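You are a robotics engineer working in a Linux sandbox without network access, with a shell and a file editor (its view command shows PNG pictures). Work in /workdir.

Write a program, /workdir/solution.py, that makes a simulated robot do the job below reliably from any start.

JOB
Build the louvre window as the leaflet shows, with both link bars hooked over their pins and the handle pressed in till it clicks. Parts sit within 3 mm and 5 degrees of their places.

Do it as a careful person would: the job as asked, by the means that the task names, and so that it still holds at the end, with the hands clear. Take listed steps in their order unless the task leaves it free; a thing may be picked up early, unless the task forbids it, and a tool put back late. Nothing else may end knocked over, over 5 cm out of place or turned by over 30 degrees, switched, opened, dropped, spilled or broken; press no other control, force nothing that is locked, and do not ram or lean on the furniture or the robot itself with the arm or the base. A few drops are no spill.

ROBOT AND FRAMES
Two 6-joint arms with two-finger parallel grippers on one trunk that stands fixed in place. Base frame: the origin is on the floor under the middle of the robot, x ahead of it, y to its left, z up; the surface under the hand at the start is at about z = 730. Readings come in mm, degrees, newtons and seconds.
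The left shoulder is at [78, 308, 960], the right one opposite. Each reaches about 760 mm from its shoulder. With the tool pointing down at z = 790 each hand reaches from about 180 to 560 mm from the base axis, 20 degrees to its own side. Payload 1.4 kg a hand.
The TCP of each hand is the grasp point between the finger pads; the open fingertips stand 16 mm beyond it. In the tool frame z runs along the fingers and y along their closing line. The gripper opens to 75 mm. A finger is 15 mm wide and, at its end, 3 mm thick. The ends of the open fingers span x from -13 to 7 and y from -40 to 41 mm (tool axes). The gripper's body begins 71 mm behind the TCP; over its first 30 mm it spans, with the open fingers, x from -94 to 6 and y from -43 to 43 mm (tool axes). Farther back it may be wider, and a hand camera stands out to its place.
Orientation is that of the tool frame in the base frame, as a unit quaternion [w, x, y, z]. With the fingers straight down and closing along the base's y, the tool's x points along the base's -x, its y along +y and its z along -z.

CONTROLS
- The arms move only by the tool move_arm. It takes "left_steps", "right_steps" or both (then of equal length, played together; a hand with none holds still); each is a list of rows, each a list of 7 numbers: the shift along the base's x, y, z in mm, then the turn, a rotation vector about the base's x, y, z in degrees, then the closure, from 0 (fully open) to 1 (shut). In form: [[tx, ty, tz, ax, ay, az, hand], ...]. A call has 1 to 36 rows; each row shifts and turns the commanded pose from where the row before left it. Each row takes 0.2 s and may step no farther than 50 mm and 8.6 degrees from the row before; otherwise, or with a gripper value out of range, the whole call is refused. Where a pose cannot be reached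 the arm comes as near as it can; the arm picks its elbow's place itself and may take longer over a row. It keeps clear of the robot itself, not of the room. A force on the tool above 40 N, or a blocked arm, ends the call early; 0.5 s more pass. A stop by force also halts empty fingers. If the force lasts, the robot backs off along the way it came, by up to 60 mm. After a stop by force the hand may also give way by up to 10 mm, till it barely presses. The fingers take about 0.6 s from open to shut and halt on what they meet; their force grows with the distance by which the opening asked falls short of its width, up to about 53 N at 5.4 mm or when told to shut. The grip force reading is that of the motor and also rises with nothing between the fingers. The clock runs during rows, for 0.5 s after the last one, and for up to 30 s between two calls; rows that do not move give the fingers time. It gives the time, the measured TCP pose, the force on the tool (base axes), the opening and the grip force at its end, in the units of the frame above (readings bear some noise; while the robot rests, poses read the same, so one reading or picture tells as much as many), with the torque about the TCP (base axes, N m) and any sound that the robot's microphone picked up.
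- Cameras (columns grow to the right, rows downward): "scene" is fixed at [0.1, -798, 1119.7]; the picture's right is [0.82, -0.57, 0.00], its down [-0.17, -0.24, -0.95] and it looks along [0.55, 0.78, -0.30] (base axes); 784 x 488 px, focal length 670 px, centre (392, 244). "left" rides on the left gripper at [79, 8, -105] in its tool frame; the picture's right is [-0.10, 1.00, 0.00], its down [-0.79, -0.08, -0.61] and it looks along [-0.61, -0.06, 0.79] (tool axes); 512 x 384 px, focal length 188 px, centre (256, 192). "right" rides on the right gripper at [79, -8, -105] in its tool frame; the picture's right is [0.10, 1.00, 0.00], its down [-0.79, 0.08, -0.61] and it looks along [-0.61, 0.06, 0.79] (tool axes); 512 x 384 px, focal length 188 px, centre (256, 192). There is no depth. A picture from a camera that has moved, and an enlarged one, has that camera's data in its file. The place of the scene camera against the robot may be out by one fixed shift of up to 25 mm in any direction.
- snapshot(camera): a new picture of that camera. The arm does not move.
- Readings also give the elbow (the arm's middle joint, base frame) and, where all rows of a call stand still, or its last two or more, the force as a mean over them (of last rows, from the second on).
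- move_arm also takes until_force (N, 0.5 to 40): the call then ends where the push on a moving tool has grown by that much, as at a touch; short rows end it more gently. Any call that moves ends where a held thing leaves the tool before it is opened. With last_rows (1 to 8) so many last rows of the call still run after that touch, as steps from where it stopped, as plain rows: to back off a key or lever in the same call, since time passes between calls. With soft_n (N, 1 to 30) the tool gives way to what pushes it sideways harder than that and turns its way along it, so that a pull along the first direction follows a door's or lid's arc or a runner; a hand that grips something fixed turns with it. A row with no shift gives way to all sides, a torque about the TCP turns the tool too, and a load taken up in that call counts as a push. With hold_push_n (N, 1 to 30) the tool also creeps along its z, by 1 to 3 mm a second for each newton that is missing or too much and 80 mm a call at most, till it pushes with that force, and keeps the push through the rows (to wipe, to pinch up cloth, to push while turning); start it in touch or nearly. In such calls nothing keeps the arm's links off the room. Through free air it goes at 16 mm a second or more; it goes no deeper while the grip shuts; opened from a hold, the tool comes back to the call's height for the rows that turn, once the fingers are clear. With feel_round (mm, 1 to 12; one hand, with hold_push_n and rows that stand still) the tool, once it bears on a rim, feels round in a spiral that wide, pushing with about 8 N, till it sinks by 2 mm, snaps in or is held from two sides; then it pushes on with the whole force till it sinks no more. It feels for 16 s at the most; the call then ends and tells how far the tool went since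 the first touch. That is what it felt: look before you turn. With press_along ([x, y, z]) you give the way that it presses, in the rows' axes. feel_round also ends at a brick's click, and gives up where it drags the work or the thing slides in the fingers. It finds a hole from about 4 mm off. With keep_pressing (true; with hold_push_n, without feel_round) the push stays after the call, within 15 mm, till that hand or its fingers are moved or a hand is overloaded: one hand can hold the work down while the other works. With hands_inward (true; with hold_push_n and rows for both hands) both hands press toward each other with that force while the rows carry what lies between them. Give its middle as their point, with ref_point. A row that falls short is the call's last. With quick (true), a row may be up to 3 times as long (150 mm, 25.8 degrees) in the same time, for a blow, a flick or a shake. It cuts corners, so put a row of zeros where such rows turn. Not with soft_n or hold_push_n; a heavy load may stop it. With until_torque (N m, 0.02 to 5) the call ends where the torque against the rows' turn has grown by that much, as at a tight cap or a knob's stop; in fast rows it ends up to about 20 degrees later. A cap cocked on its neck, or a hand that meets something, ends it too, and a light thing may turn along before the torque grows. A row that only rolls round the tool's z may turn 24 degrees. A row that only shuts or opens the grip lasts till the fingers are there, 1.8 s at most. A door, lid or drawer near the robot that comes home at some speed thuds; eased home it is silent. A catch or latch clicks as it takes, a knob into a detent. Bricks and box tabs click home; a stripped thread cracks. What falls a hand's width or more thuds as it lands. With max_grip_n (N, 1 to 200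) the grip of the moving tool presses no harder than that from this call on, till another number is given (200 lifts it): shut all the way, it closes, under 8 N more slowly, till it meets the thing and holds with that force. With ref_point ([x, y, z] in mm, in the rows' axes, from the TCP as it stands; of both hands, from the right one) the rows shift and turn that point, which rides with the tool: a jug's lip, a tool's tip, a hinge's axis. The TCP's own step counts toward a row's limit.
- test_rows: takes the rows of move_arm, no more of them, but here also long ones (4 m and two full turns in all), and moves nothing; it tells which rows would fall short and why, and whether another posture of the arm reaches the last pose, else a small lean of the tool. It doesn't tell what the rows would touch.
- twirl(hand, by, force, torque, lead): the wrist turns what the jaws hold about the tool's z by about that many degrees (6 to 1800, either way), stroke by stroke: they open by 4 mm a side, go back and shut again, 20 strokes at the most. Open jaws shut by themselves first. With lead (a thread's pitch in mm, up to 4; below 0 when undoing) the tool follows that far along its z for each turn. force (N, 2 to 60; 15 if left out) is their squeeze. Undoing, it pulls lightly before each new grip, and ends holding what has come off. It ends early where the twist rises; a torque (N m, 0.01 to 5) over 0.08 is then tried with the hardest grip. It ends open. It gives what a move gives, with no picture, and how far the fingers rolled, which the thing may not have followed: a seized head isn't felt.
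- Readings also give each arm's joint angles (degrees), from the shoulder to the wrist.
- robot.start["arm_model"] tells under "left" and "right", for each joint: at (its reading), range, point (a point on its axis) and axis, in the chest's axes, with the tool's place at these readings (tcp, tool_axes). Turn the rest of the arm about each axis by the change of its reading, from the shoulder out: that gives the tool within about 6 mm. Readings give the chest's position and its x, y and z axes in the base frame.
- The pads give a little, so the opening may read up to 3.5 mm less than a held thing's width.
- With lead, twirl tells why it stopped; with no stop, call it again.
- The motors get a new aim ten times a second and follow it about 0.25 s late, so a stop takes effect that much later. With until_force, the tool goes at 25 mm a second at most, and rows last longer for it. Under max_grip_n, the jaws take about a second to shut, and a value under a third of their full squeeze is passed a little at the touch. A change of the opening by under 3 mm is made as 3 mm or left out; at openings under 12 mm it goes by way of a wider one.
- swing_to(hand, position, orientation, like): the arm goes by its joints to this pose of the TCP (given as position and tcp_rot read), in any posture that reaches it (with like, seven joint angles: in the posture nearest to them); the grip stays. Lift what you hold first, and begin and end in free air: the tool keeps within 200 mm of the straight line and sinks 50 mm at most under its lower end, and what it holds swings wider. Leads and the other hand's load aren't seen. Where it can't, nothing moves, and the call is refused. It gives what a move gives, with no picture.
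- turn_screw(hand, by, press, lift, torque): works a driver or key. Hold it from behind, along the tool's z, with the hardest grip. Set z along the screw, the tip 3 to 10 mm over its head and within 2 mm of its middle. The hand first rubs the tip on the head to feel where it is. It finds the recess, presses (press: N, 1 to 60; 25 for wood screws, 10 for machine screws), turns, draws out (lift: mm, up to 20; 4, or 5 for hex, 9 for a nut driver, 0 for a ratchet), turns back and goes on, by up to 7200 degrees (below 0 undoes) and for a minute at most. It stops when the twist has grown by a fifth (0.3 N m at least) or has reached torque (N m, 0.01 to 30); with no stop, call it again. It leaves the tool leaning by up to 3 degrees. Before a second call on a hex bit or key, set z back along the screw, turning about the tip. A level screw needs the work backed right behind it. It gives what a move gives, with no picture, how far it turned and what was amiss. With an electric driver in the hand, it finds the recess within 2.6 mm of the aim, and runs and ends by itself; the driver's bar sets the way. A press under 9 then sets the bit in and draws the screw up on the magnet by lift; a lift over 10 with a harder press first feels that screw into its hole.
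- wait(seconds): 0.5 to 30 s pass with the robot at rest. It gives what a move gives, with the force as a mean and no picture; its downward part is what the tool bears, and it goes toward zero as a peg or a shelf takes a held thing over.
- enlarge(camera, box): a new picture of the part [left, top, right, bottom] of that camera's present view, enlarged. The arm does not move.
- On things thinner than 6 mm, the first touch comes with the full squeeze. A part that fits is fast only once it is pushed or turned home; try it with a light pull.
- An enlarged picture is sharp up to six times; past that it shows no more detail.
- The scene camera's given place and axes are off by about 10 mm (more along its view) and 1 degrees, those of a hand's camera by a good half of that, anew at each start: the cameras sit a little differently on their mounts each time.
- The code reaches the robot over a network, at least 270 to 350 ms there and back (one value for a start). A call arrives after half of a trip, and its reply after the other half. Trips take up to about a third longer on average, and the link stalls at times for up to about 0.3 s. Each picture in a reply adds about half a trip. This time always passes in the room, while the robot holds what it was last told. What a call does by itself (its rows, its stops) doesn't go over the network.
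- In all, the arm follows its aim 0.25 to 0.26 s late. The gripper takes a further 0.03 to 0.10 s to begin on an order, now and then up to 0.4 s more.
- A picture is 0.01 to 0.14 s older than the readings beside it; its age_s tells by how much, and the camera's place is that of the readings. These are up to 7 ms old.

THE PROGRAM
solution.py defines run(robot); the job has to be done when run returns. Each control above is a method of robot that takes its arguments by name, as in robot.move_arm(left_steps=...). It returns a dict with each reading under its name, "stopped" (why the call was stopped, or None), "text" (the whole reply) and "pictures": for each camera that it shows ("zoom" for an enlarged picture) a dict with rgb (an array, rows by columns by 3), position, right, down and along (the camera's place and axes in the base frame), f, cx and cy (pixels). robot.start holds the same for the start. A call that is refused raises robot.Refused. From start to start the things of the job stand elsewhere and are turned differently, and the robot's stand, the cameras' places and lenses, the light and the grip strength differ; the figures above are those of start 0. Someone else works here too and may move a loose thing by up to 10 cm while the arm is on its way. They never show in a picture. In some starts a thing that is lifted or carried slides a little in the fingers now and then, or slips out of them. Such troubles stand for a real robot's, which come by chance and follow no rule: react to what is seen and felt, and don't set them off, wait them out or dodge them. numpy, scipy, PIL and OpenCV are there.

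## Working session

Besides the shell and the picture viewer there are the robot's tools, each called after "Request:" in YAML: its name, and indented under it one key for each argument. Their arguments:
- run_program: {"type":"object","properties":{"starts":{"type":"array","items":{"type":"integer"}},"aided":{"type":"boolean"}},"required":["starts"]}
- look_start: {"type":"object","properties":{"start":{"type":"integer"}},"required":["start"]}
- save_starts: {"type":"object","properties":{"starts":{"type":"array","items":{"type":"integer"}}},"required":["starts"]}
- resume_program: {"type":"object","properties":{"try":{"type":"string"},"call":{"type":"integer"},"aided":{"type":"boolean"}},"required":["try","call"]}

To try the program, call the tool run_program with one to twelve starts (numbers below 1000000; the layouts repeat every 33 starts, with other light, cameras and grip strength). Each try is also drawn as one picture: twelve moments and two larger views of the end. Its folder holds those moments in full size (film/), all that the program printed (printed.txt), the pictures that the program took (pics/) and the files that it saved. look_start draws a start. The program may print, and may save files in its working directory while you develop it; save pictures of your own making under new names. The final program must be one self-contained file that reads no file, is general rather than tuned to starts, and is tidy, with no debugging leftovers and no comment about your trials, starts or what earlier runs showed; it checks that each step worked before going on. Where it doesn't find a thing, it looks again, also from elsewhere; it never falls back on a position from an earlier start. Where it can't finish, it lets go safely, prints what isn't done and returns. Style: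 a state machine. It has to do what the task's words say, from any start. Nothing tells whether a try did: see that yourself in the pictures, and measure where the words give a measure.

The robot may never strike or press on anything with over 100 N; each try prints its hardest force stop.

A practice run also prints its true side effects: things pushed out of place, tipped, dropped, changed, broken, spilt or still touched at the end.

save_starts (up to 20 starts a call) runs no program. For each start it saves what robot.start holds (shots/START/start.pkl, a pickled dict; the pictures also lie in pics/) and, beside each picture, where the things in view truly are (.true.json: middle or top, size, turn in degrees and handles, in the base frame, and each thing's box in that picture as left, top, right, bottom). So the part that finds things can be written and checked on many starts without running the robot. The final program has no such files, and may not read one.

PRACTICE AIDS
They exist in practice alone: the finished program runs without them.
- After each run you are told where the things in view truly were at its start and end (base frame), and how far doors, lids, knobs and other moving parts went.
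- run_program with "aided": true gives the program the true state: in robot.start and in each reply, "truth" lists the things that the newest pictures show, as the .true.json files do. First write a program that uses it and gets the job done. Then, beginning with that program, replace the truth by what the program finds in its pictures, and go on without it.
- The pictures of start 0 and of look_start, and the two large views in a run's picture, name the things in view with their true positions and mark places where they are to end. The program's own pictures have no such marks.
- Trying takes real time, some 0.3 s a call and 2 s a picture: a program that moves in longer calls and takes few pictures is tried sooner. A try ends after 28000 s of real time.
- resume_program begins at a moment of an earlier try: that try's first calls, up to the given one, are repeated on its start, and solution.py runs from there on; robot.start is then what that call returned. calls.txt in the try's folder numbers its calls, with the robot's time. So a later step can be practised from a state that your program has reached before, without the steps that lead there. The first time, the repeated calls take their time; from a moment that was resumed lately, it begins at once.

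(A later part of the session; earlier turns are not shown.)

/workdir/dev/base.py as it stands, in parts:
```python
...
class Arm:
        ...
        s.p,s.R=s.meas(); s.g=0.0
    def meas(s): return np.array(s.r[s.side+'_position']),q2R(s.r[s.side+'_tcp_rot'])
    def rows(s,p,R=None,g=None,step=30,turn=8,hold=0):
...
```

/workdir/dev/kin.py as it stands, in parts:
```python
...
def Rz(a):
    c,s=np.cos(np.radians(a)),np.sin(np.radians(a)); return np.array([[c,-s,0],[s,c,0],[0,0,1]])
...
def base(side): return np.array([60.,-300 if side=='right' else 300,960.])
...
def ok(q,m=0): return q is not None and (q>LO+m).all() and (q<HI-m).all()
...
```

View /workdir/tmp/s1.png

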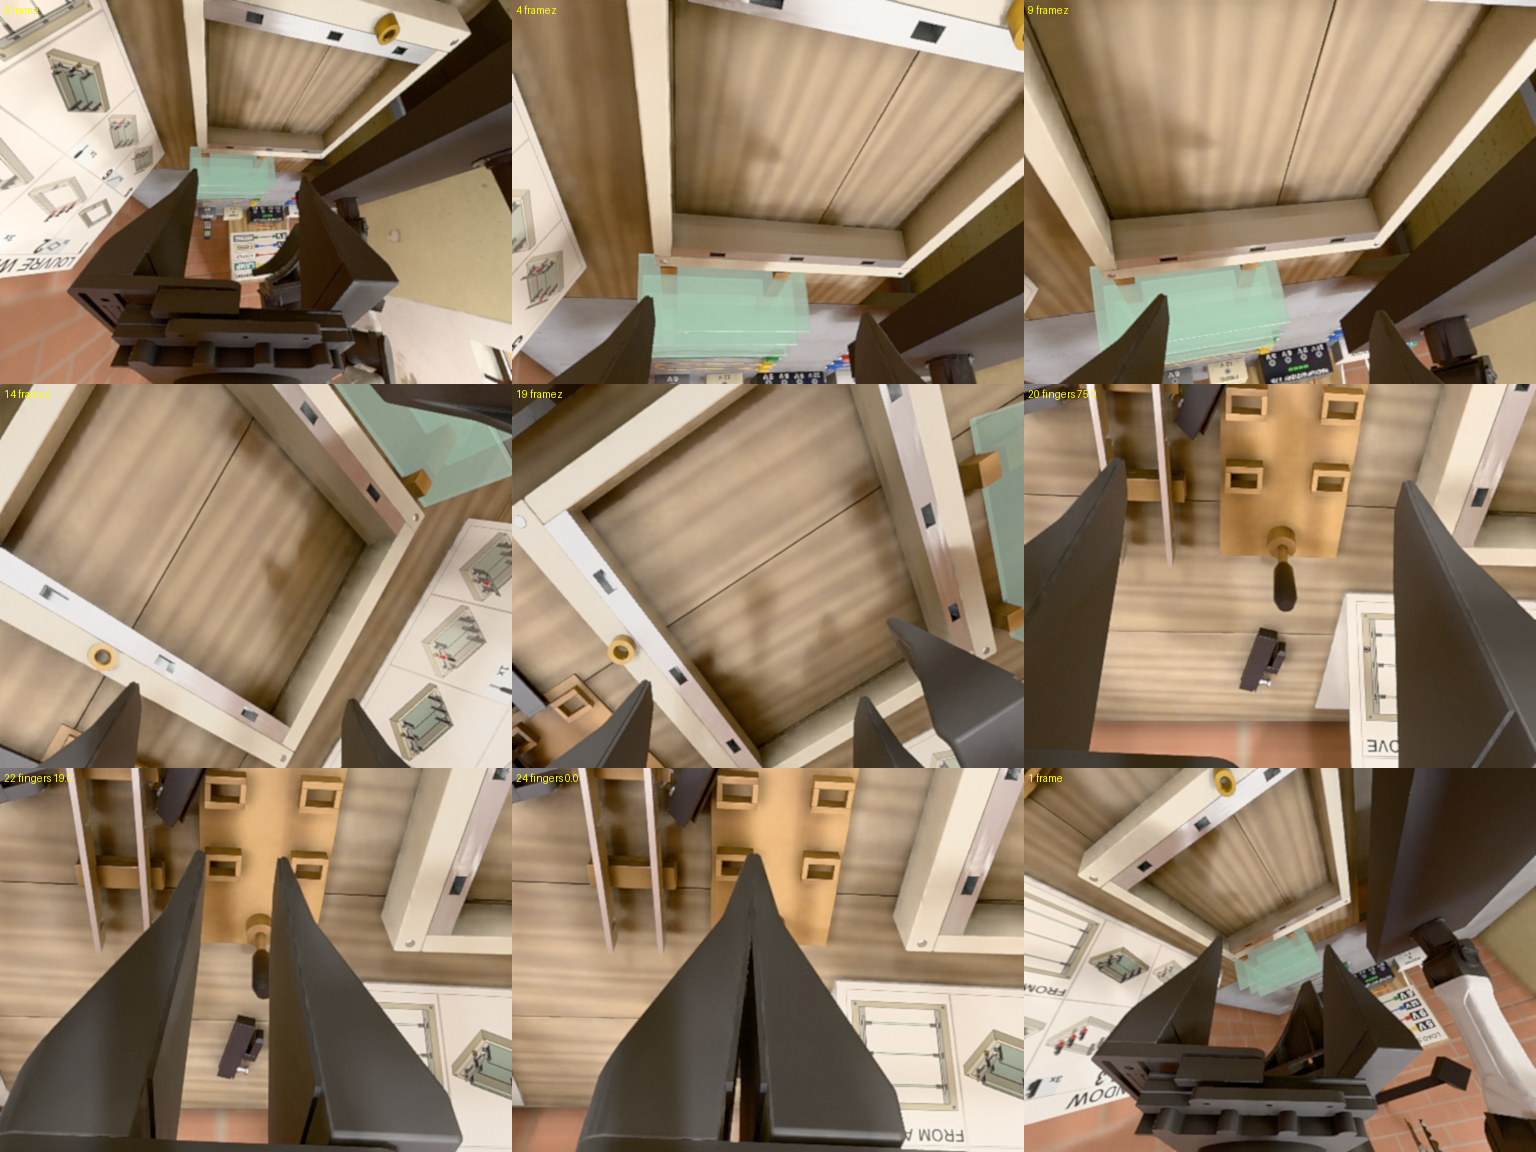

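```bash
cd /workdir; cat > dev/vis.py <<'E'
import numpy as np, cv2
from scipy.spatial import ConvexHull
from kin import Rx,Ry,Rz
def unit(v):
    v=np.asarray(v,float); return v/(np.linalg.norm(v,axis=-1,keepdims=True)+1e-12)
def pose(R=np.eye(3),p=(0,0,0)):
    T=np.eye(4);T[:3,:3]=R;T[:3,3]=p;return T
def inv(T): return pose(T[:3,:3].T,-T[:3,:3].T@T[:3,3])
def put(T,P): return np.asarray(P,float)@T[:3,:3].T+T[:3,3]
def spin(w): return cv2.Rodrigues(np.radians(np.asarray(w,float)))[0]
def turn_of(R):
    from scipy.spatial.transform import Rotation
    return np.degrees(Rotation.from_matrix(R).as_rotvec())
def nudge(T,x,about=None):
    c=T[:3,3] if about is None else about; R=spin(x[3:])
    return pose(R@T[:3,:3],c+R@(T[:3,3]-c)+x[:3])
def gap(A,B): return np.r_[A[:3,3]-B[:3,3],turn_of(A[:3,:3]@B[:3,:3].T)]
def box(x,y,z): return np.array([[a,b,c] for a in x for b in y for c in z],float)
def rod(axis,centre,rings,n=24):
    a=np.arange(n)*2*np.pi/n
    P=np.vstack([np.c_[centre[0]+r*np.cos(a),centre[1]+r*np.sin(a),np.full(n,h)] for h,r in rings])
    return P[:,{0:[2,0,1],1:[0,2,1],2:[0,1,2]}[axis]]
class Shape:
    def __init__(s,solids,step,wires=()):
        s.solids=[np.asarray(v,float) for v in solids]; s.planes=[]; rows=[]
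        for k,V in enumerate(s.solids):
            H=ConvexHull(V); E=H.equations
            s.planes.append(E[np.unique(np.round(E,5),axis=0,return_index=True)[1]])
            for i,(tri,nb) in enumerate(zip(H.simplices,H.neighbors)):
                for c,j in enumerate(nb):
                    cos=E[i,:3]@E[j,:3]
                    if j<i or cos>0.99999: continue
                    a,b=V[np.delete(tri,c)]
                    rows+=s.along(a,b,step,E[i,:3],E[j,:3],cos>0.9,k)
        for loop,n in wires:
            for a,b in zip(loop[:-1],loop[1:]): rows+=s.along(np.array(a,float),np.array(b,float),step/2,n,n,False,-1)
        A=np.array(rows); P,na,nb=A[:,:3],A[:,6:9],A[:,9:12]
        t=A[:,3:6]; drop=np.zeros(len(A),bool)
        for n1,n2 in ((na,nb),(nb,na)):
            out=unit(n2-n1*np.sum(n1*n2,1,keepdims=True))
            drop|=s.inside(P+0.05*out-0.05*n1)&~s.inside(P+0.05*out+0.05*n1)&(A[:,13]>=0)
        drop|=s.inside(P+0.05*unit(na+nb))
        A=A[~drop]; s.P,s.t,s.na,s.nb,s.smooth,s.part,s.len=A[:,:3],A[:,3:6],A[:,6:9],A[:,9:12],A[:,12]>0,A[:,13].astype(int),A[:,14]
    @staticmethod
    def along(a,b,step,na,nb,smooth,k):
        L=np.linalg.norm(b-a); n=max(1,int(round(L/step)))
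        return [[*(a+(b-a)*(i+.5)/n),*((b-a)/L),*na,*nb,smooth,k,L/n] for i in range(n)]
    def inside(s,P):
        return np.any([(P@E[:,:3].T+E[:,3]<0).all(1) for E in s.planes],0)
    def hides(s,eye,P,slack=0.3):
        hit=np.zeros(len(P),bool); D=P-eye; end=1-slack/np.linalg.norm(D,axis=1)
        for E in s.planes:
            den=D@E[:,:3].T; num=-(E[:,:3]@eye+E[:,3]+0.02)
            t=num/np.where(np.abs(den)<1e-9,1e-9,den)
            hit|=np.maximum(np.where(den<0,t,-9).max(1),0)<np.minimum(np.where(den>=0,t,9).min(1),end)
        return hit
    def seen(s,eye):
        D=unit(eye-s.P); a=np.sum(D*s.na,1); b=np.sum(D*s.nb,1)
        rim=(a>0)!=(b>0); i=np.flatnonzero(np.where(s.smooth,rim,(a>0)|(b>0)))
        i=i[~s.hides(eye,s.P[i])]
        return i,rim[i]
class View:
    def __init__(s,pic):
        s.rgb=pic['rgb']; s.f,s.c=pic['f'],np.array([pic['cx']-.5,pic['cy']-.5])
        R=np.array([pic['right'],pic['down'],pic['along']]).T; U,_,Vt=np.linalg.svd(R)
        s.T=pose(U@Vt,pic['position']); s.T0=s.T.copy()
        s.img=np.sqrt(s.rgb.astype(np.float32)+4)*16; s.free=np.ones(s.rgb.shape[:2],np.uint8)
    def px(s,P,T=None):
        Q=put(inv(s.T if T is None else T),P); return Q[...,:2]/np.maximum(Q[...,2:],1)*s.f+s.c
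    def rays(s,uv): 
        uv=np.asarray(uv,float); return np.concatenate([(uv-s.c)/s.f,np.ones(uv.shape[:-1]+(1,))],-1)@s.T[:3,:3].T
    def at_height(s,uv,z):
        d=s.rays(uv); return s.T[:3,3]+d*((z-s.T[2,3])/d[...,2:])
    def usable(s,uv,m=2):
        h,w=s.free.shape; ok=(uv[...,0]>m)&(uv[...,0]<w-1-m)&(uv[...,1]>m)&(uv[...,1]<h-1-m)
        i=np.where(ok[...,None],uv,0).round().astype(int); return ok&(s.free[i[...,1],i[...,0]]>0)
def sample(img,uv):
    uv=uv.astype(np.float32); sh=uv.shape[:-1]; m=uv.reshape(sh[0],-1,2)
    return cv2.remap(img,m[...,0],m[...,1],cv2.INTER_LINEAR,borderMode=cv2.BORDER_REPLICATE).reshape(sh+img.shape[2:])
def outline(view,shape,T,others=()):
    eye=view.T[:3,3]; i,rim=shape.seen(put(inv(T),eye)); P=put(T,shape.P[i]); t=shape.t[i]@T[:3,:3].T
    uv=view.px(P); d=view.px(P+t*0.5)-uv; L=np.linalg.norm(d,axis=1)*2*shape.len[i]
    keep=view.usable(uv)&((P-eye)@view.T[:3,2]>20)&(L>0.5)
    for S,To in others: keep[keep]=~S.hides(put(inv(To),eye),put(inv(To),P[keep]))
    d=unit(d); n=np.c_[-d[:,1],d[:,0]]
    out=view.px(P+unit(shape.na[i]+shape.nb[i])@T[:3,:3].T*0.5)-uv
    n*=np.where(np.sum(out*n,1)<0,-1,1)[:,None]
    return i[keep],uv[keep],n[keep],L[keep],rim[keep]
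def edges(view,uv,n,L,reach,floor=3.0):
    st=max(0.5,reach/16); o=np.arange(-np.ceil(reach/st)-2,np.ceil(reach/st)+3)*st
    t=np.c_[-n[:,1],n[:,0]]*np.clip(L,1,8)[:,None]
    G=uv[:,None,None]+o[None,:,None,None]*n[:,None,None]+np.array([-.33,0,.33])[None,None,:,None]*t[:,None,None]
    prof=sample(view.img,G).mean(2); g=np.linalg.norm(prof[:,2:]-prof[:,:-2],axis=2)/1.73
    g[:,1:-1]=g[:,1:-1]*.5+(g[:,2:]+g[:,:-2])*.25
    a,b,c=g[:,:-2],g[:,1:-1],g[:,2:]; peak=(b>=a)&(b>c)&(b>floor)
    off=o[2:-2]+st*0.5*(a-c)/np.minimum(a-2*b+c,-1e-6)
    sc=np.where(peak,np.minimum(b,25)**0.7*np.exp(-0.5*(o[2:-2]/(0.7*reach))**2),0)
    k=sc.argmax(1); r=np.arange(len(k))
    return np.where(sc[r,k]>0,off[r,k],np.nan),b[r,k]
def jac(view,P,n,about):
    Q=put(inv(view.T),P); g=np.c_[n,-(n*Q[:,:2]).sum(1)/Q[:,2]]*(view.f/Q[:,2:])@view.T[:3,:3].T
    return np.c_[g,np.radians(np.cross(P-about,g))]
def fit_cam(view,things,reaches=(8,6,4,3,2,2),sig=(15,15,15,5,5,5)):
    T0=view.T.copy(); W=np.diag(1/np.array(sig,float)**2)
    for reach in reaches:
        H=W.copy(); g=-W@gap(view.T,T0); tot=good=0
        for S,T in things:
            i,uv,n,L,rim=outline(view,S,T)
            if not len(i): continue
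            d,amp=edges(view,uv,n,L,reach); k=np.isfinite(d); J=-jac(view,put(T,S.P[i[k]]),n[k],view.T[:3,3]); d=d[k]
            w=np.minimum(amp[k]/15,1)/(1+(d/(reach*0.3))**2)**2
            H+=J.T@(J*w[:,None]); g+=J.T@(w*d); tot+=len(i); good+=(np.abs(d)<0.7).sum()
        view.T=nudge(view.T,np.linalg.solve(H,g))
    return good/max(tot,1),tot
def draw(view,things,scale=2,gam=0.7,col=(0,255,0),im=None):
    if im is None: im=cv2.resize((255*(view.rgb/255.)**gam).astype('uint8'),None,fx=scale,fy=scale,interpolation=cv2.INTER_CUBIC)
    for S,T in things:
        i,uv,n,L,rim=outline(view,S,T)
        for p in (uv+.5)*scale-.5: cv2.circle(im,tuple(int(round(a*16)) for a in p),14,col,-1,cv2.LINE_AA,4)
    return im
def show(ims,cols,path='/workdir/tmp/s1.png'):
    H=max(i.shape[0] for i in ims);W=max(i.shape[1] for i in ims); S=np.zeros((H*((len(ims)+cols-1)//cols),W*cols,3),'uint8')
    for k,i in enumerate(ims): S[(k//cols)*H:(k//cols)*H+i.shape[0],(k%cols)*W:(k%cols)*W+i.shape[1]]=i
    cv2.imwrite(path,S[...,::-1])
E
cat > tmp/f1.py <<'E'
import sys,pickle; sys.path.insert(0,'dev')
from vis import *
L=pickle.load(open('runs/007_start19/log_right.pkl','rb'))
v=View(L[19]['pic']); im=cv2.resize(v.rgb,None,fx=2.5,fy=2.5,interpolation=cv2.INTER_CUBIC)
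for x in range(0,512,50):
    cv2.line(im,(int(x*2.5),0),(int(x*2.5),12),(255,0,0)); cv2.putText(im,str(x),(int(x*2.5),24),0,.4,(255,0,0))
# rectified views at z=775
out=[]
for k in (19,14):
    v=View(L[k]['pic']); X,Y=np.meshgrid(np.arange(-200,200,.6),np.arange(200,-200,-.6))
    T=pose(Rz(-90),[343,47,775]); P=put(T,np.stack([X,Y,0*X],-1)); out.append(sample(v.rgb,v.px(P)))
show(out,2)
E
python3 tmp/f1.py
```

```text
(no output)
```

View /workdir/tmp/s1.png

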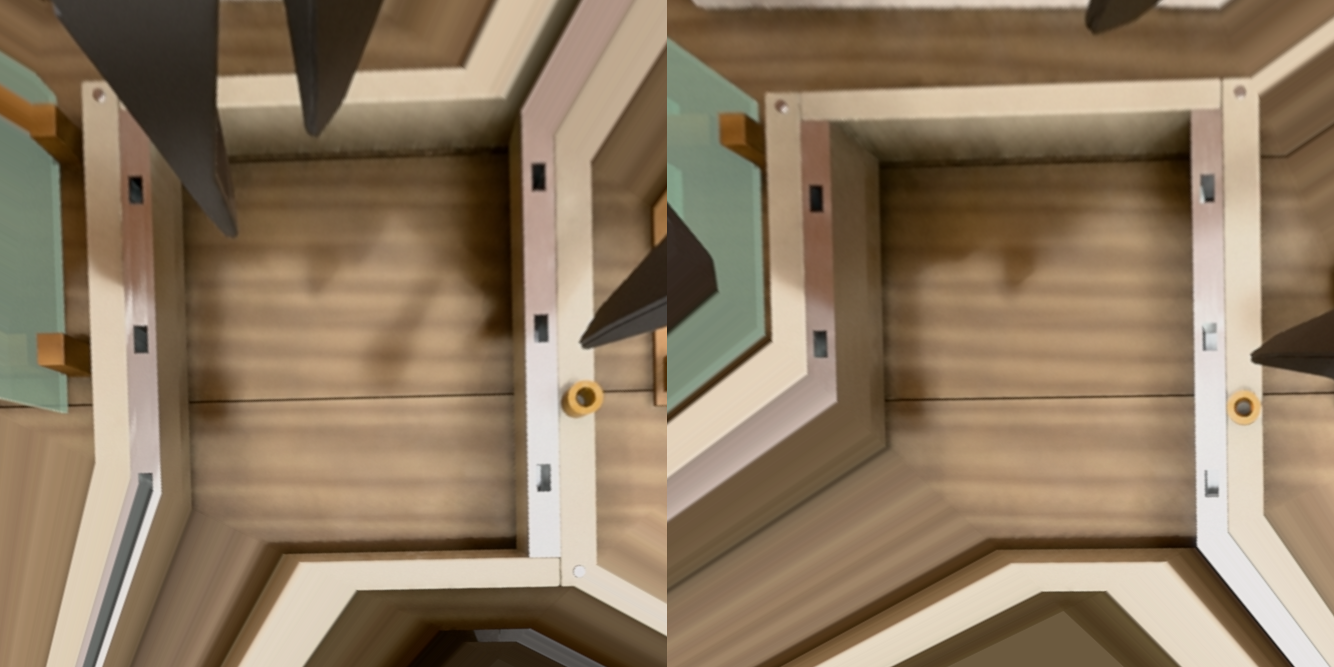

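```bash
cd /workdir; cat > dev/calib.py <<'E'
from vis import *
from scipy.spatial import cKDTree
def frame_shape(g,step=8):
    X,Y,H,xi,xa,yi,sx,sw,sl,sp,bx,by,br,bh,hr,ha=[g[k] for k in 'X Y H xi xa yi sx sw sl sp bx by br bh hr ha'.split()]
    S=[box((s*xa,s*X),(-Y,Y),(0,H)) for s in(-1,1)]+[box((-xa,xa),(s*yi,s*Y),(0,H)) for s in(-1,1)]+[box((s*xi,s*xa),(-yi,yi),(0,ha)) for s in(-1,1)]
    S.append(rod(2,(bx,by),[(H,br),(bh,br)]))
    up=np.array([0,0,1.]); W=[]
    for s in(-1,1):
        for y in(-sp,0,sp):
            W.append(([(s*sx+a*sw,y+b*sl,ha) for a,b in((-1,-1),(1,-1),(1,1),(-1,1),(-1,-1))],up))
    a=np.linspace(0,2*np.pi,13); W.append((np.c_[bx+hr*np.cos(a),by+hr*np.sin(a),0*a+bh],up))
    return Shape(S,step,W)
FG=dict(X=150,Y=153,H=46,xi=110,xa=128,yi=135,sx=119.5,sw=4.2,sl=8,sp=90,bx=139,by=-45,br=10,bh=62,hr=5,ha=46)
def finger_mask(v,side):
    h,w=v.free.shape; U,V=np.meshgrid(np.arange(w),np.arange(h)); u=(U-v.c[0])/v.f; y=(V-v.c[1])/v.f
    dark=(v.rgb.max(2)<110)&(np.ptp(v.rgb,axis=2)<25)&(y>-0.2)
    m=cv2.morphologyEx(dark.astype('uint8'),cv2.MORPH_OPEN,np.ones((5,5)))|(y>0.42)
    v.free=(cv2.dilate(m.astype('uint8'),np.ones((7,7)))==0).astype('uint8')
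def bundle(make,g,free,obs,reach,iters=3,verbose=True):
    """obs: list of (view,T): each view has its own free pose."""
    for it in range(iters):
        S=make(g); D=[]
        for k in free:
            g2=dict(g); g2[k]+=0.01; S2=make(g2)
            j=cKDTree(np.c_[S2.P,np.abs(S2.t)*5]).query(np.c_[S.P,np.abs(S.t)*5])[1]; d=(S2.P[j]-S.P)/0.01; d[np.abs(d).max(1)>5]=0; D.append(d)
        D=np.array(D); H=np.eye(len(free))*1e-2; b=np.zeros(len(free)); res=[]
        for v,T in obs:
            fit_cam(v,[(S,T)],(reach,reach),sig=(99,)*6)
            i,uv,n,L,rim=outline(v,S,T); d,amp=edges(v,uv,n,L,reach); k=np.isfinite(d); i=i[k]; d=d[k]
            J=jac(v,put(T,S.P[i]),n[k],v.T[:3,3]); G=np.einsum('knj,nj->nk',D[:,i]@T[:3,:3].T,J[:,:3])
            w=np.minimum(amp[k]/15,1)/(1+(d/(reach*.3))**2)**2; sw=np.sqrt(w)[:,None]
            Q=np.linalg.qr(J*sw)[0]; G=G*sw; r=d*sw[:,0]; G-=Q@(Q.T@G); r-=Q@(Q.T@r)
            H+=G.T@G; b+=G.T@r; res.append(np.median(np.abs(d)))
        x=np.linalg.solve(H,b)
        for k,a in zip(free,x): g[k]+=a
    if verbose: print('res',np.round(np.median(res),3),{k:round(float(g[k]),2) for k in free},np.round(np.sqrt(np.diag(np.linalg.inv(H)))*.4,2))
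    return g
def coarse(v,things,pan=7,rolls=(-4,0,4)):
    z=v.f/188; best=[]; T0=v.T.copy()
    im=cv2.GaussianBlur(v.img,(0,0),1.2*z); gx=cv2.Sobel(im,-1,1,0)/8*z; gy=cv2.Sobel(im,-1,0,1)/8*z
    O=[(S,T,*outline(v,S,T)) for S,T in things]; P=np.vstack([put(o[1],o[0].P[o[2]]) for o in O]); n=np.vstack([o[4] for o in O])
    if len(P)<20: return 0,0
    C=[T0@pose(Rx(a)@Ry(b)@Rz(c)) for a in np.arange(-pan,pan+.1,1) for b in np.arange(-pan,pan+.1,1) for c in rolls]
    uv=np.array([v.px(P,T) for T in C]); s=np.linalg.norm(sample(gx,uv)*n[None,:,:1]+sample(gy,uv)*n[None,:,1:],axis=2)
    s=(np.minimum(s,10)*v.usable(uv)).mean(1)
    for k in np.argsort(-s)[:12:2]:
        v.T=C[k]; q=fit_cam(v,things,np.array((6,5,4,3,2,1.5,1.5))*np.sqrt(z)); best.append((q,v.T))
    q,v.T=max(best,key=lambda b:b[0][0]); return q
E
cat > tmp/f2.py <<'E'
import sys,pickle; sys.path.insert(0,'dev')
from calib import *
g=dict(FG); S=frame_shape(g); obs=[]; meta=[]
for s in (9,17,19,22):
  for side in ('right','left'):
    for e in pickle.load(open(f'runs/007_start{s}/log_{side}.pkl','rb')):
        if not e['tag'].startswith('frame'): continue
        t=[t for t in e['truth'] if t['name']=='louvre frame']
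        if not t: continue
        T=pose(Rz(t[0]['yaw']),[*t[0]['centre'][:2],730]); v=View(e['pic']); finger_mask(v,side)
        q=coarse(v,[(S,T)]); obs.append((v,T)); meta.append((s,side,e['tag'],e['read'],q))
print(np.round(sorted(m[4][0] for m in meta),2)[::8])
good=[o for o,m in zip(obs,meta) if m[4][0]>0.3]
free=[k for k in g if k!='X']
for reach in (3,2,1.5): g=bundle(frame_shape,g,free,good,reach)
S=frame_shape(g); out=[]
for (v,T),m in zip(obs,meta):
    q=fit_cam(v,[(S,T)],(3,2,1.5,1.5),sig=(99,)*6); out.append(dict(start=m[0],side=m[1],tag=m[2],read=m[3],q=q,T=v.T,T0=v.T0,F=T))
pickle.dump(out,open('tmp/camfits.pkl','wb'))
print(np.round(sorted(o['q'][0] for o in out),2)[::8])
show([draw(obs[k][0],[(S,obs[k][1])],1.5) for k in (4,9,43,94)],2)
E
time python3 tmp/f2.py
```

```text
[0.19 0.43 0.45 0.48 0.51 0.52 0.54 0.56 0.58 0.6  0.62 0.63 0.65 0.67
 0.69 0.72 0.75 0.76 0.79 0.82]
res 0.33 {'Y': 152.82, 'H': 43.62, 'xi': 109.72, 'xa': 128.1, 'yi': 134.87, 'sx': 119.13, 'sw': 4.02, 'sl': 7.85, 'sp': 88.34, 'bx': 139.14, 'by': -44.47, 'br': 9.7, 'bh': 60.28, 'hr': 5.02, 'ha': 43.98} [0.02 0.02 0.01 0.01 0.01 0.01 0.01 0.02 0.02 0.02 0.02 0.01 0.04 0.02
 0.02]
res 0.249 {'Y': 152.77, 'H': 42.88, 'xi': 109.67, 'xa': 128.03, 'yi': 134.79, 'sx': 119.07, 'sw': 4.01, 'sl': 7.9, 'sp': 88.02, 'bx': 139.19, 'by': -44.19, 'br': 9.62, 'bh': 59.88, 'hr': 5.06, 'ha': 43.32} [0.02 0.02 0.01 0.01 0.02 0.01 0.01 0.02 0.02 0.02 0.03 0.01 0.04 0.02
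 0.03]
res 0.213 {'Y': 152.75, 'H': 42.64, 'xi': 109.65, 'xa': 127.97, 'yi': 134.75, 'sx': 119.05, 'sw': 4.0, 'sl': 7.93, 'sp': 87.95, 'bx': 139.21, 'by': -44.08, 'br': 9.59, 'bh': 59.82, 'hr': 5.12, 'ha': 43.1} [0.02 0.02 0.01 0.01 0.02 0.01 0.01 0.02 0.02 0.02 0.03 0.02 0.04 0.02
 0.03]
[0.14 0.44 0.49 0.52 0.54 0.56 0.6  0.63 0.67 0.7  0.76 0.81 0.83 0.84
 0.86 0.86 0.88 0.89 0.9  0.91]
real	2m18.654s
user	2m16.588s
sys	0m2.821s
```

View /workdir/tmp/s1.png

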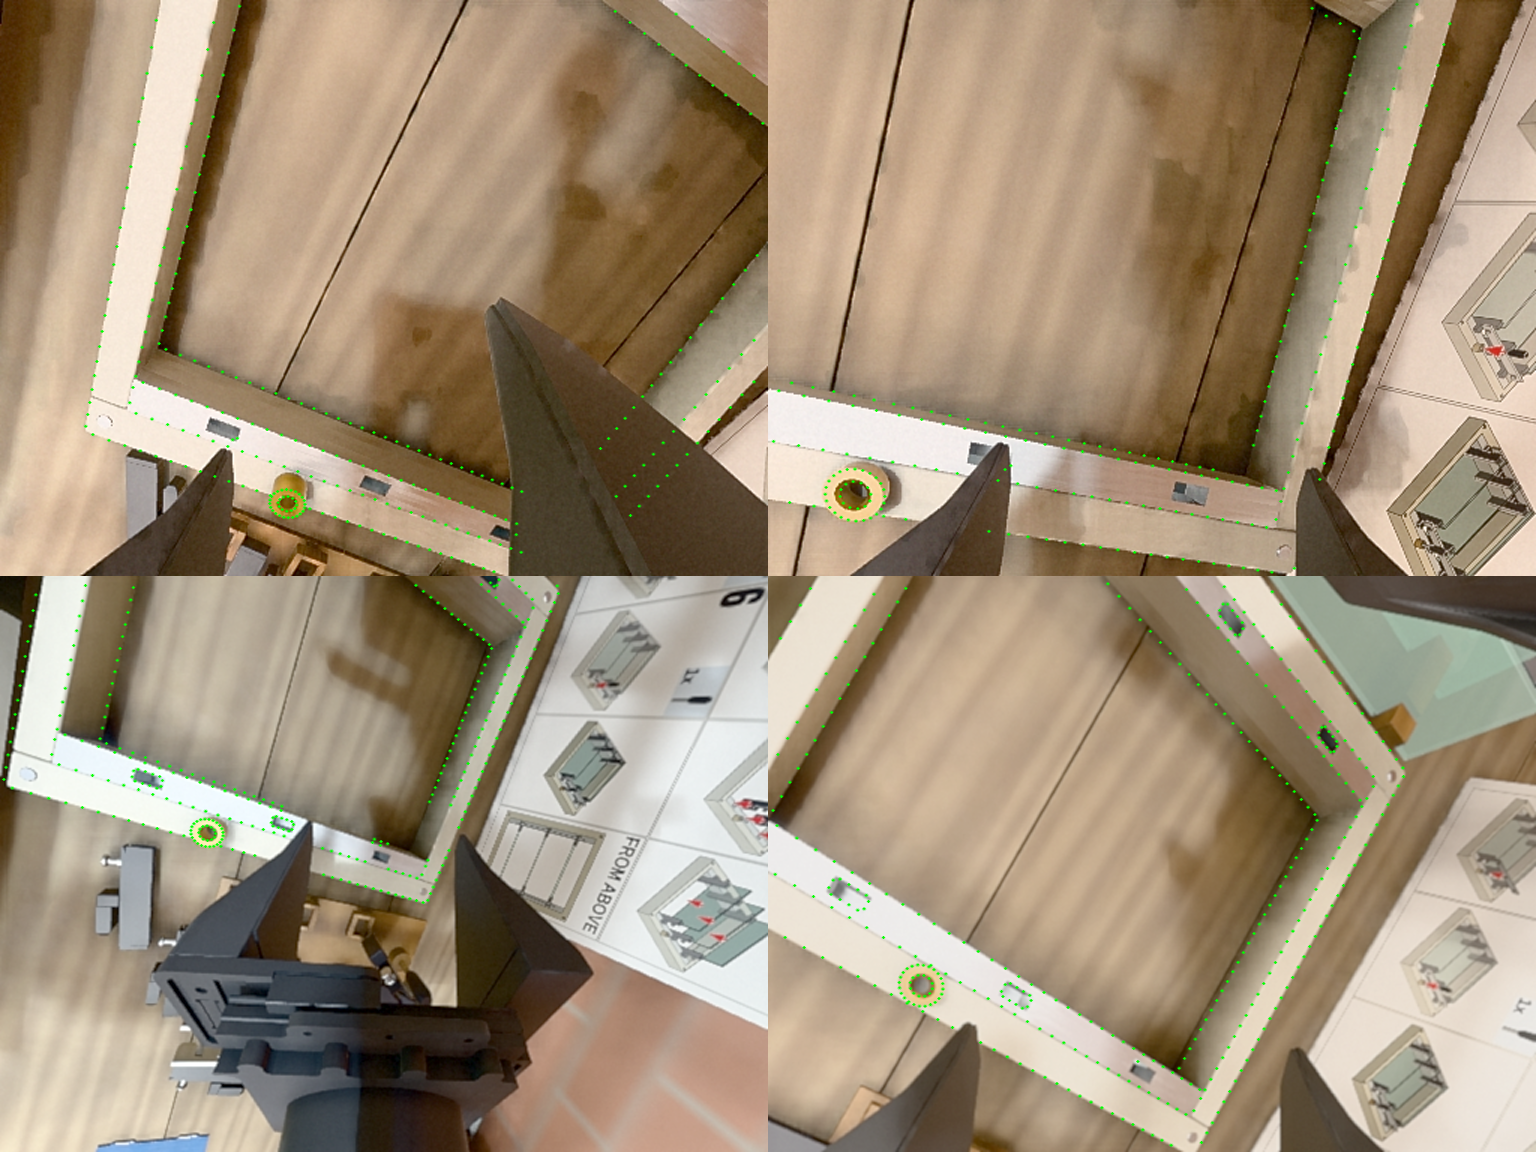

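```bash
cd /workdir
cat > tmp/f3.py <<'E'
import sys,pickle; sys.path.insert(0,'dev')
from vis import *; from kin import *; from base import q2R
from scipy.optimize import least_squares
np.set_printoptions(suppress=True,linewidth=200,precision=2)
O=[o for o in pickle.load(open('tmp/camfits.pkl','rb')) if o['q'][0]>0.5 and o['q'][1]>150]
def axes(side,q):
    s=1 if side=='right' else -1; p,R,(sh,el,w1,W)=fk(side,q); A=Rz(s*q[0]); ph=q[1]+q[2]+q[3]
    ax=[np.array([0,0,s*1.]),A[:,1],A[:,1],A[:,1],s*(A@Ry(ph))[:,0],s*R[:,2]]; pt=[base(side),sh,el,w1,W,W]
    ms=[(1.2,(sh+el)/2,1),(1.0,(el+w1)/2,2),(.45,w1*.5+W*.5,3),(.4,W,4),(.7,W+R@[0,0,70],5)]
    tau=[sum(m*9.81e-3*np.cross(c-pt[j],[0,0,-1])@ax[j] for m,c,k in ms if k>=j) for j in range(6)]
    return np.array(tau)
for s in (9,17,19,22):
  for side in ('right','left'):
    D=[o for o in O if o['start']==s and o['side']==side]
    for o in D:
        r=o['read']; o['tool']=pose(q2R(r[side+'_tcp_rot']),r[side+'_position']); o['qq']=ik(side,o['tool'][:3,3],o['tool'][:3,:3]); o['tau']=axes(side,o['qq']); o['mount']=inv(o['tool'])@o['T0']
    E=np.array([gap(o['T'],o['T0']) for o in D])
    print(s,side,len(D),'raw mean',E.mean(0),'sd',E.std(0))
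    def res(x,mode):
        out=[]
        for o in D:
            dq=x[:6].copy()
            if mode>=1: dq[1:5]+=x[15:19]*o['tau'][1:5]
            if mode>=2: dq[3:5]+=x[19:21]*np.tanh(o['tau'][3:5]/0.03)
            p,R,_=fk(side,o['qq']+dq); T=pose(R,p)@o['mount']@nudge(np.eye(4),x[6:12])
            Tt=nudge(o['T'],np.r_[x[12:14],-2,0,0,x[14]],o['F'][:3,3])
            out.append(gap(Tt,T)*[1,1,1,4,4,4])
        return np.r_[np.ravel(out),x[:6]*.05,x[6:9]*.1,x[9:12]*.5,x[12:14]*2,x[14]*2,x[15:]*.05]
    for mode in (0,1,2):
        f=least_squares(res,np.zeros(21),args=(mode,),loss='soft_l1'); R=f.fun[:6*len(D)].reshape(-1,6)/[1,1,1,4,4,4]
        print('   ',mode,'rms',np.sqrt((R**2).mean(0)),'dq',f.x[:6],'mount',f.x[6:12],f.x[15:] if mode else '')
E
python3 tmp/f3.py
```

```text
9 right 19 raw mean [-2.37  0.42  0.61 -0.25  0.8  -3.06] sd [8.21 2.99 2.6  0.81 0.78 0.46]
    0 rms [2.15 3.59 2.35 0.42 0.25 0.3 ] dq [ 0.01 -0.37  1.69 -1.44  0.48  3.15] mount [ 1.09  3.19 -1.74  0.61  0.25  0.1 ] 
    1 rms [2.19 3.57 2.31 0.42 0.23 0.31] dq [ 0.03 -0.51  0.24 -1.42  0.7   3.08] mount [ 1.17  3.49 -2.13  0.7   0.19  0.14] [ 0.02  0.28 -0.3  -1.57  0.    0.  ]
    2 rms [2.22 3.52 2.3  0.41 0.22 0.3 ] dq [ 0.01 -0.42  0.14 -1.34  0.69  2.99] mount [ 1.14  3.27 -1.89  0.66  0.22  0.15] [ 0.02  0.27 -0.57 -0.21  0.15 -0.25]
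9 left 18 raw mean [ 3.13  3.02  1.62 -0.49  0.71 -0.34] sd [6.16 3.97 3.51 0.5  0.83 0.3 ]
    0 rms [5.97 4.   3.66 0.5  0.78 0.26] dq [-0.57  0.37  0.98 -0.86 -0.9  -0.2 ] mount [-1.05  3.84 -5.54 -0.29 -0.08  0.17] 
    1 rms [5.85 3.89 3.67 0.48 0.75 0.26] dq [-0.52 -0.46 -4.87 -0.67 -0.97  0.  ] mount [-0.58  3.72 -5.02 -0.32 -0.1   0.2 ] [ 0.09  1.14 -0.55  1.4   0.    0.  ]
    2 rms [5.86 3.9  3.64 0.46 0.75 0.26] dq [-0.52 -0.48 -5.07 -0.62 -0.96 -0.  ] mount [-0.6   3.69 -4.9  -0.37 -0.1   0.19] [ 0.1   1.18 -0.49  2.14 -0.05 -0.15]
17 right 18 raw mean [-3.23 -1.95  2.71  0.05 -0.94 -1.1 ] sd [1.31 1.23 1.93 0.32 0.27 0.23]
    0 rms [0.77 1.07 1.94 0.31 0.26 0.21] dq [ 0.07 -0.86  1.5  -1.84  0.07  0.6 ] mount [-0.88  3.06 -2.7   0.15 -0.03  0.11] 
    1 rms [0.78 1.05 1.79 0.27 0.17 0.2 ] dq [ 0.03 -1.44  0.37 -1.83  0.32  0.78] mount [-1.    2.84 -2.19  0.17 -0.07  0.06] [ 0.06  0.25  0.81 -1.21  0.    0.  ]
    2 rms [0.78 1.04 1.79 0.27 0.17 0.2 ] dq [ 0.03 -1.43  0.41 -1.83  0.3   0.76] mount [-0.96  2.86 -2.23  0.17 -0.08  0.07] [ 0.06  0.24  0.92 -1.49 -0.03  0.08]
17 left 18 raw mean [-8.78 -3.97 -0.61  1.09 -1.86  0.91] sd [3.91 6.   3.2  0.62 0.42 0.38]
    0 rms [1.77 4.04 2.97 0.46 0.26 0.24] dq [ 0.99 -0.1   0.42 -1.41  2.07  0.95] mount [-5.37 -4.49 -3.44  0.35 -0.11  0.39] 
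    1 rms [1.72 4.06 2.95 0.47 0.26 0.2 ] dq [ 0.93 -1.09 -1.54 -1.34  1.89  0.84] mount [-5.25 -5.05 -2.56  0.34 -0.05  0.35] [0.08 0.4  0.29 1.26 0.   0.  ]
    2 rms [1.75 4.03 2.96 0.47 0.24 0.17] dq [ 0.94 -1.08 -2.13 -1.34  1.87  0.83] mount [-5.22 -5.02 -2.59  0.34 -0.06  0.36] [ 0.08  0.51  0.22 -0.33  0.03  0.3 ]
19 right 20 raw mean [ 0.09  0.33 -4.2   0.81  1.42 -0.92] sd [6.29 2.79 2.75 0.55 0.25 0.28]
    0 rms [2.31 1.31 1.04 0.12 0.12 0.14] dq [-0.91 -0.19  0.95 -0.37 -1.21  0.98] mount [ 3.42 -0.9   6.93  0.35  0.43  0.06] 
    1 rms [2.29 1.31 1.03 0.11 0.1  0.14] dq [-0.94 -0.45  0.86 -0.34 -1.34  0.93] mount [ 3.51 -1.24  7.49  0.32  0.4   0.09] [0.02 0.01 0.34 0.78 0.   0.  ]
    2 rms [2.28 1.33 1.01 0.12 0.11 0.14] dq [-0.93 -0.43  0.98 -0.41 -1.35  1.  ] mount [ 3.42 -1.22  7.38  0.35  0.42  0.05] [ 0.02 -0.01  0.26  0.14  0.06  0.14]
19 left 19 raw mean [-7.03 -8.09 -3.19 -1.81 -3.12  2.1 ] sd [9.63 6.15 4.68 1.43 1.22 0.91]
    0 rms [7.94 5.9  5.37 0.97 0.68 0.84] dq [ 1.1  -2.02  3.45 -5.5   0.43  2.56] mount [-3.13  4.07  4.   -0.46 -0.67 -0.02] 
    1 rms [7.86 5.77 5.22 0.99 0.71 0.84] dq [ 1.14 -1.62 11.79 -5.91  0.42  2.62] mount [-2.96  4.68  3.21 -0.43 -0.69  0.02] [-0.05 -1.56  0.69  0.42  0.    0.  ]
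    2 rms [7.95 5.77 5.28 1.   0.65 0.84] dq [ 1.13 -1.63 11.71 -5.96  0.41  2.63] mount [-3.    4.56  3.26 -0.43 -0.71  0.01] [-0.06 -1.55  0.3   0.43  0.27  0.02]
22 right 12 raw mean [-7.34 -2.05  3.17  0.81 -0.37 -2.44] sd [8.32 5.98 4.45 1.12 1.41 0.44]
    0 rms [6.53 6.01 4.62 1.1  1.38 0.39] dq [-1.19 -1.83  1.17 -0.59 -0.84  1.08] mount [ 2.64 -1.66  4.45  0.1  -0.05 -0.35] 
    1 rms [6.18 5.64 4.15 1.04 1.91 0.39] dq [-1.23 -3.61 18.71 -0.65 -1.9   1.46] mount [ 0.98 -5.06  7.46  0.1  -0.22 -0.27] [ 0.1  -3.36  4.83  4.78  0.    0.  ]
    2 rms [6.27 5.65 4.16 1.04 1.82 0.4 ] dq [-1.18 -3.91 19.04 -0.51 -0.89  1.59] mount [ 0.66 -5.    7.59  0.09 -0.24 -0.28] [ 0.12 -3.39  1.28  6.83  0.65 -1.52]
22 left 17 raw mean [-5.73 -4.49 -2.77 -0.89 -4.03 -1.77] sd [6.38 6.45 5.36 1.12 0.89 0.56]
    0 rms [7.19 5.3  4.71 1.23 0.91 0.49] dq [ 1.42 -1.81  2.99 -4.58  1.5  -2.13] mount [-0.93  1.17  2.72 -0.19 -0.23 -0.36] 
    1 rms [6.91 5.58 4.5  1.16 0.9  0.51] dq [ 1.51 -2.29  4.95 -4.73  1.78 -1.7 ] mount [-1.04  1.63  1.93 -0.03 -0.42 -0.32] [ 0.04 -0.29 -0.71 -1.87  0.    0.  ]
    2 rms [6.92 5.67 4.49 1.09 0.91 0.51] dq [ 1.51 -2.15  4.56 -4.97  1.8  -1.68] mount [-1.18  1.9   1.58  0.01 -0.37 -0.27] [ 0.03 -0.22 -1.16 -3.    0.35  0.13]
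```

```bash
cd /workdir; python3 - <<'E'
import re
s=open('dev/vis.py').read()
s=s.replace("s.img=np.sqrt(s.rgb.astype(np.float32)+4)*16;","s.lens=np.zeros(4); s.img=s.rgb.astype(np.float32);")
s=s.replace("return Q[...,:2]/np.maximum(Q[...,2:],1)*s.f+s.c","m=Q[...,:2]/np.maximum(Q[...,2:],1); r2=np.minimum((m*m).sum(-1,keepdims=True),4); return (m*(1+s.lens[0]+s.lens[1]*r2)+s.lens[2:])*s.f+s.c")
s=s.replace("prof=sample(view.img,G).mean(2); g=np.linalg.norm(prof[:,2:]-prof[:,:-2],axis=2)/1.73","prof=sample(view.img,G).mean(2); g=np.linalg.norm(prof[:,2:]-prof[:,:-2],axis=2)/1.73*(8/np.sqrt(prof.mean((1,2))+4))[:,None]")
open('dev/vis.py','w').write(s)
s=open('dev/calib.py').read()
s=s.replace("FG=dict(X=150,Y=153,H=46,xi=110,xa=128,yi=135,sx=119.5,sw=4.2,sl=8,sp=90,bx=139,by=-45,br=10,bh=62,hr=5,ha=46)","FG=dict(X=150,Y=153,H=44,xi=110,xa=128,yi=135,sx=119,sw=4.0,sl=8,sp=88,bx=139,by=-44,br=9.5,bh=61,hr=5,ha=44)")
s=s.replace("np.ones((5,5)))|(y>0.42)","np.ones((5,5)))|(y>0.42)\n    n,lab=cv2.connectedComponents(m.astype('uint8')); m=np.isin(lab,np.unique(lab[-1][lab[-1]>0]))")
open('dev/calib.py','w').write(s)
E
cat > tmp/f4.py <<'E'
import sys,pickle; sys.path.insert(0,'dev')
from calib import *
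np.set_printoptions(suppress=True,linewidth=200,precision=4)
S=frame_shape(FG); O=pickle.load(open('tmp/camfits.pkl','rb'))
for s in (9,17,19,22):
  for side in ('right','left'):
    E=[e for e in pickle.load(open(f'runs/007_start{s}/log_{side}.pkl','rb')) if e['tag'].startswith('frame') and any(t['name']=='louvre frame' for t in e['truth'])]
    D=[o for o in O if o['start']==s and o['side']==side]; V=[]
    for e,o in zip(E,D):
        v=View(e['pic']); finger_mask(v,side); v.T=o['T']; V.append(v)
    lens=np.zeros(4); T=D[0]['F']
    for reach in (3,3,3,2,2,2,1.5,1.5,1.5):
        H=np.eye(4); b=np.zeros(4); res=[]
        for v,o in zip(V,D):
            v.lens=lens; o['q']=fit_cam(v,[(S,T)],(reach,reach),sig=(99,)*6); o['T']=v.T
            i,uv,n,L,rim=outline(v,S,T); d,amp=edges(v,uv,n,L,reach); k=np.isfinite(d); i=i[k]; d=d[k]; n=n[k]
            P=put(T,S.P[i]); J=jac(v,P,n,v.T[:3,3]); Q=put(inv(v.T),P); m=Q[:,:2]/Q[:,2:]; mn=(m*n).sum(1)
            G=np.c_[mn,mn*(m*m).sum(1),n]*v.f
            w=np.minimum(amp[k]/15,1)/(1+(d/(reach*.3))**2)**2; sw=np.sqrt(w)[:,None]
            Q=np.linalg.qr(J*sw)[0]; G=G*sw; r=d*sw[:,0]; G-=Q@(Q.T@G); r-=Q@(Q.T@r)
            H+=G.T@G; b+=G.T@r; res.append(np.median(np.abs(d)))
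        lens=lens+np.linalg.solve(H,b)
    print(s,side,'lens',lens,'res',np.round(np.median(res),3),'q',np.round(np.sort([o['q'][0] for o in D])[::3],2))
pickle.dump(O,open('tmp/camfits.pkl','wb'))
E
python3 tmp/f4.py; sed -i 's/for mode in (0,1,2)/for mode in (0,2)/' tmp/f3.py; python3 tmp/f3.py | grep -v raw
```

```text
9 right lens [-0.0006 -0.005   0.0012  0.0121] res 0.238 q [0.14 0.55 0.66 0.83 0.84 0.88 0.9 ]
9 left lens [ 0.0064 -0.0082  0.0019  0.0157] res 0.262 q [0.33 0.48 0.58 0.68 0.81 0.88 0.93]
17 right lens [ 0.0005 -0.0048 -0.0007  0.0088] res 0.174 q [0.41 0.71 0.82 0.83 0.86 0.88 0.89]
17 left lens [-0.0016 -0.0012 -0.0021  0.0044] res 0.168 q [0.44 0.61 0.72 0.86 0.87 0.89 0.93]
19 right lens [-0.0001 -0.0005 -0.0016  0.0014] res 0.201 q [0.51 0.76 0.8  0.82 0.86 0.87 0.88]
19 left lens [0.0109 0.0014 0.0003 0.0078] res 0.216 q [0.27 0.59 0.7  0.75 0.83 0.88 0.93]
22 right lens [-0.0119  0.0002 -0.001  -0.0031] res 0.24 q [0.4  0.44 0.47 0.55 0.69 0.81 0.87]
22 left lens [ 0.0027  0.0005 -0.0017  0.0025] res 0.266 q [0.38 0.51 0.56 0.65 0.7  0.74 0.87]
    0 rms [2.14 3.29 1.96 0.46 0.39 0.26] dq [-0.23 -0.58  1.82 -1.41  0.21  2.76] mount [ 1.72  3.71 -2.66  0.09  0.21  0.26] 
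    2 rms [2.12 3.29 1.9  0.46 0.4  0.26] dq [-0.23 -0.82  3.03 -1.49  0.27  2.77] mount [ 1.81  3.83 -2.83  0.14  0.22  0.29] [ 0.02 -0.21 -0.45 -1.04  0.18  0.14]
    0 rms [7.41 6.6  4.9  1.19 0.86 0.48] dq [-0.51  0.    1.46 -1.32 -0.9   0.16] mount [-0.08  5.62 -9.39 -0.91 -0.1   0.03] 
    2 rms [7.31 6.51 4.43 1.17 0.86 0.48] dq [-0.48 -0.41 -4.87 -1.03 -0.95  0.34] mount [ 0.2   5.16 -8.85 -0.97 -0.07  0.09] [ 0.05  1.21 -0.64  1.89 -0.14 -0.17]
    0 rms [1.   0.9  1.24 0.29 0.17 0.14] dq [ 0.11 -0.69  1.29 -1.82  0.06  0.61] mount [-0.82  4.85 -4.4  -0.17 -0.06  0.04] 
    2 rms [0.89 0.84 1.14 0.28 0.18 0.13] dq [ 0.08 -1.38  0.86 -1.88  0.34  0.88] mount [-0.97  4.72 -4.13 -0.14 -0.06 -0.05] [ 0.07  0.12  0.5  -1.12  0.01 -0.06]
    0 rms [2.88 4.25 2.67 0.49 0.66 0.26] dq [ 1.01 -0.19  0.51 -1.42  2.12  1.23] mount [-5.03 -4.   -4.99  0.06 -0.27  0.44] 
    2 rms [2.86 4.21 2.71 0.5  0.67 0.25] dq [ 0.96 -0.72 -0.23 -1.36  1.98  1.12] mount [-5.   -4.44 -4.35  0.04 -0.22  0.43] [0.04 0.15 0.15 0.54 0.06 0.07]
    0 rms [2.09 1.85 0.95 0.14 0.12 0.13] dq [-0.83 -0.15  0.81 -0.27 -1.17  1.01] mount [ 3.36 -0.15  5.81  0.29  0.36  0.02] 
    2 rms [2.06 1.91 0.91 0.14 0.1  0.13] dq [-0.86 -0.44  0.54 -0.36 -1.27  1.07] mount [ 3.26 -0.49  6.25  0.31  0.38 -0.01] [ 0.03  0.05  0.24 -0.18  0.13  0.17]
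    0 rms [5.57 3.16 4.65 0.61 0.26 0.28] dq [ 1.19 -2.24  4.13 -6.3   0.5   3.12] mount [-3.5   6.59 -0.51 -0.54 -0.81  0.47] 
    2 rms [5.39 3.02 4.17 0.62 0.29 0.28] dq [ 1.37 -0.98  9.16 -7.02  0.73  3.15] mount [-3.7   9.43 -3.39 -0.48 -0.8   0.42] [-0.13 -0.89 -0.85 -1.04  0.09 -0.05]
    0 rms [7.22 5.84 3.47 0.89 1.4  0.28] dq [-0.34 -1.34  2.32 -2.58 -0.62  1.2 ] mount [ 1.08  4.86 -2.91  0.24 -0.03 -0.03] 
    2 rms [8.   5.16 2.43 0.9  1.63 0.25] dq [-0.64 -4.44 12.78 -2.01 -0.99  1.52] mount [-0.55 -0.13  3.39  0.28 -0.23  0.11] [ 0.2  -1.96  1.75  3.66  0.31 -0.46]
    0 rms [5.81 5.04 4.93 1.1  0.48 0.4 ] dq [ 1.52 -1.9   2.88 -4.33  1.7  -1.7 ] mount [-0.97  2.98  1.69 -0.05 -0.26 -0.3 ] 
    2 rms [5.95 5.32 4.63 0.99 0.48 0.41] dq [ 1.58 -2.34  3.68 -4.7   1.88 -1.58] mount [-0.86  3.16  1.1   0.03 -0.23 -0.19] [ 0.04 -0.1  -0.5  -2.55  0.4  -0.01]
```

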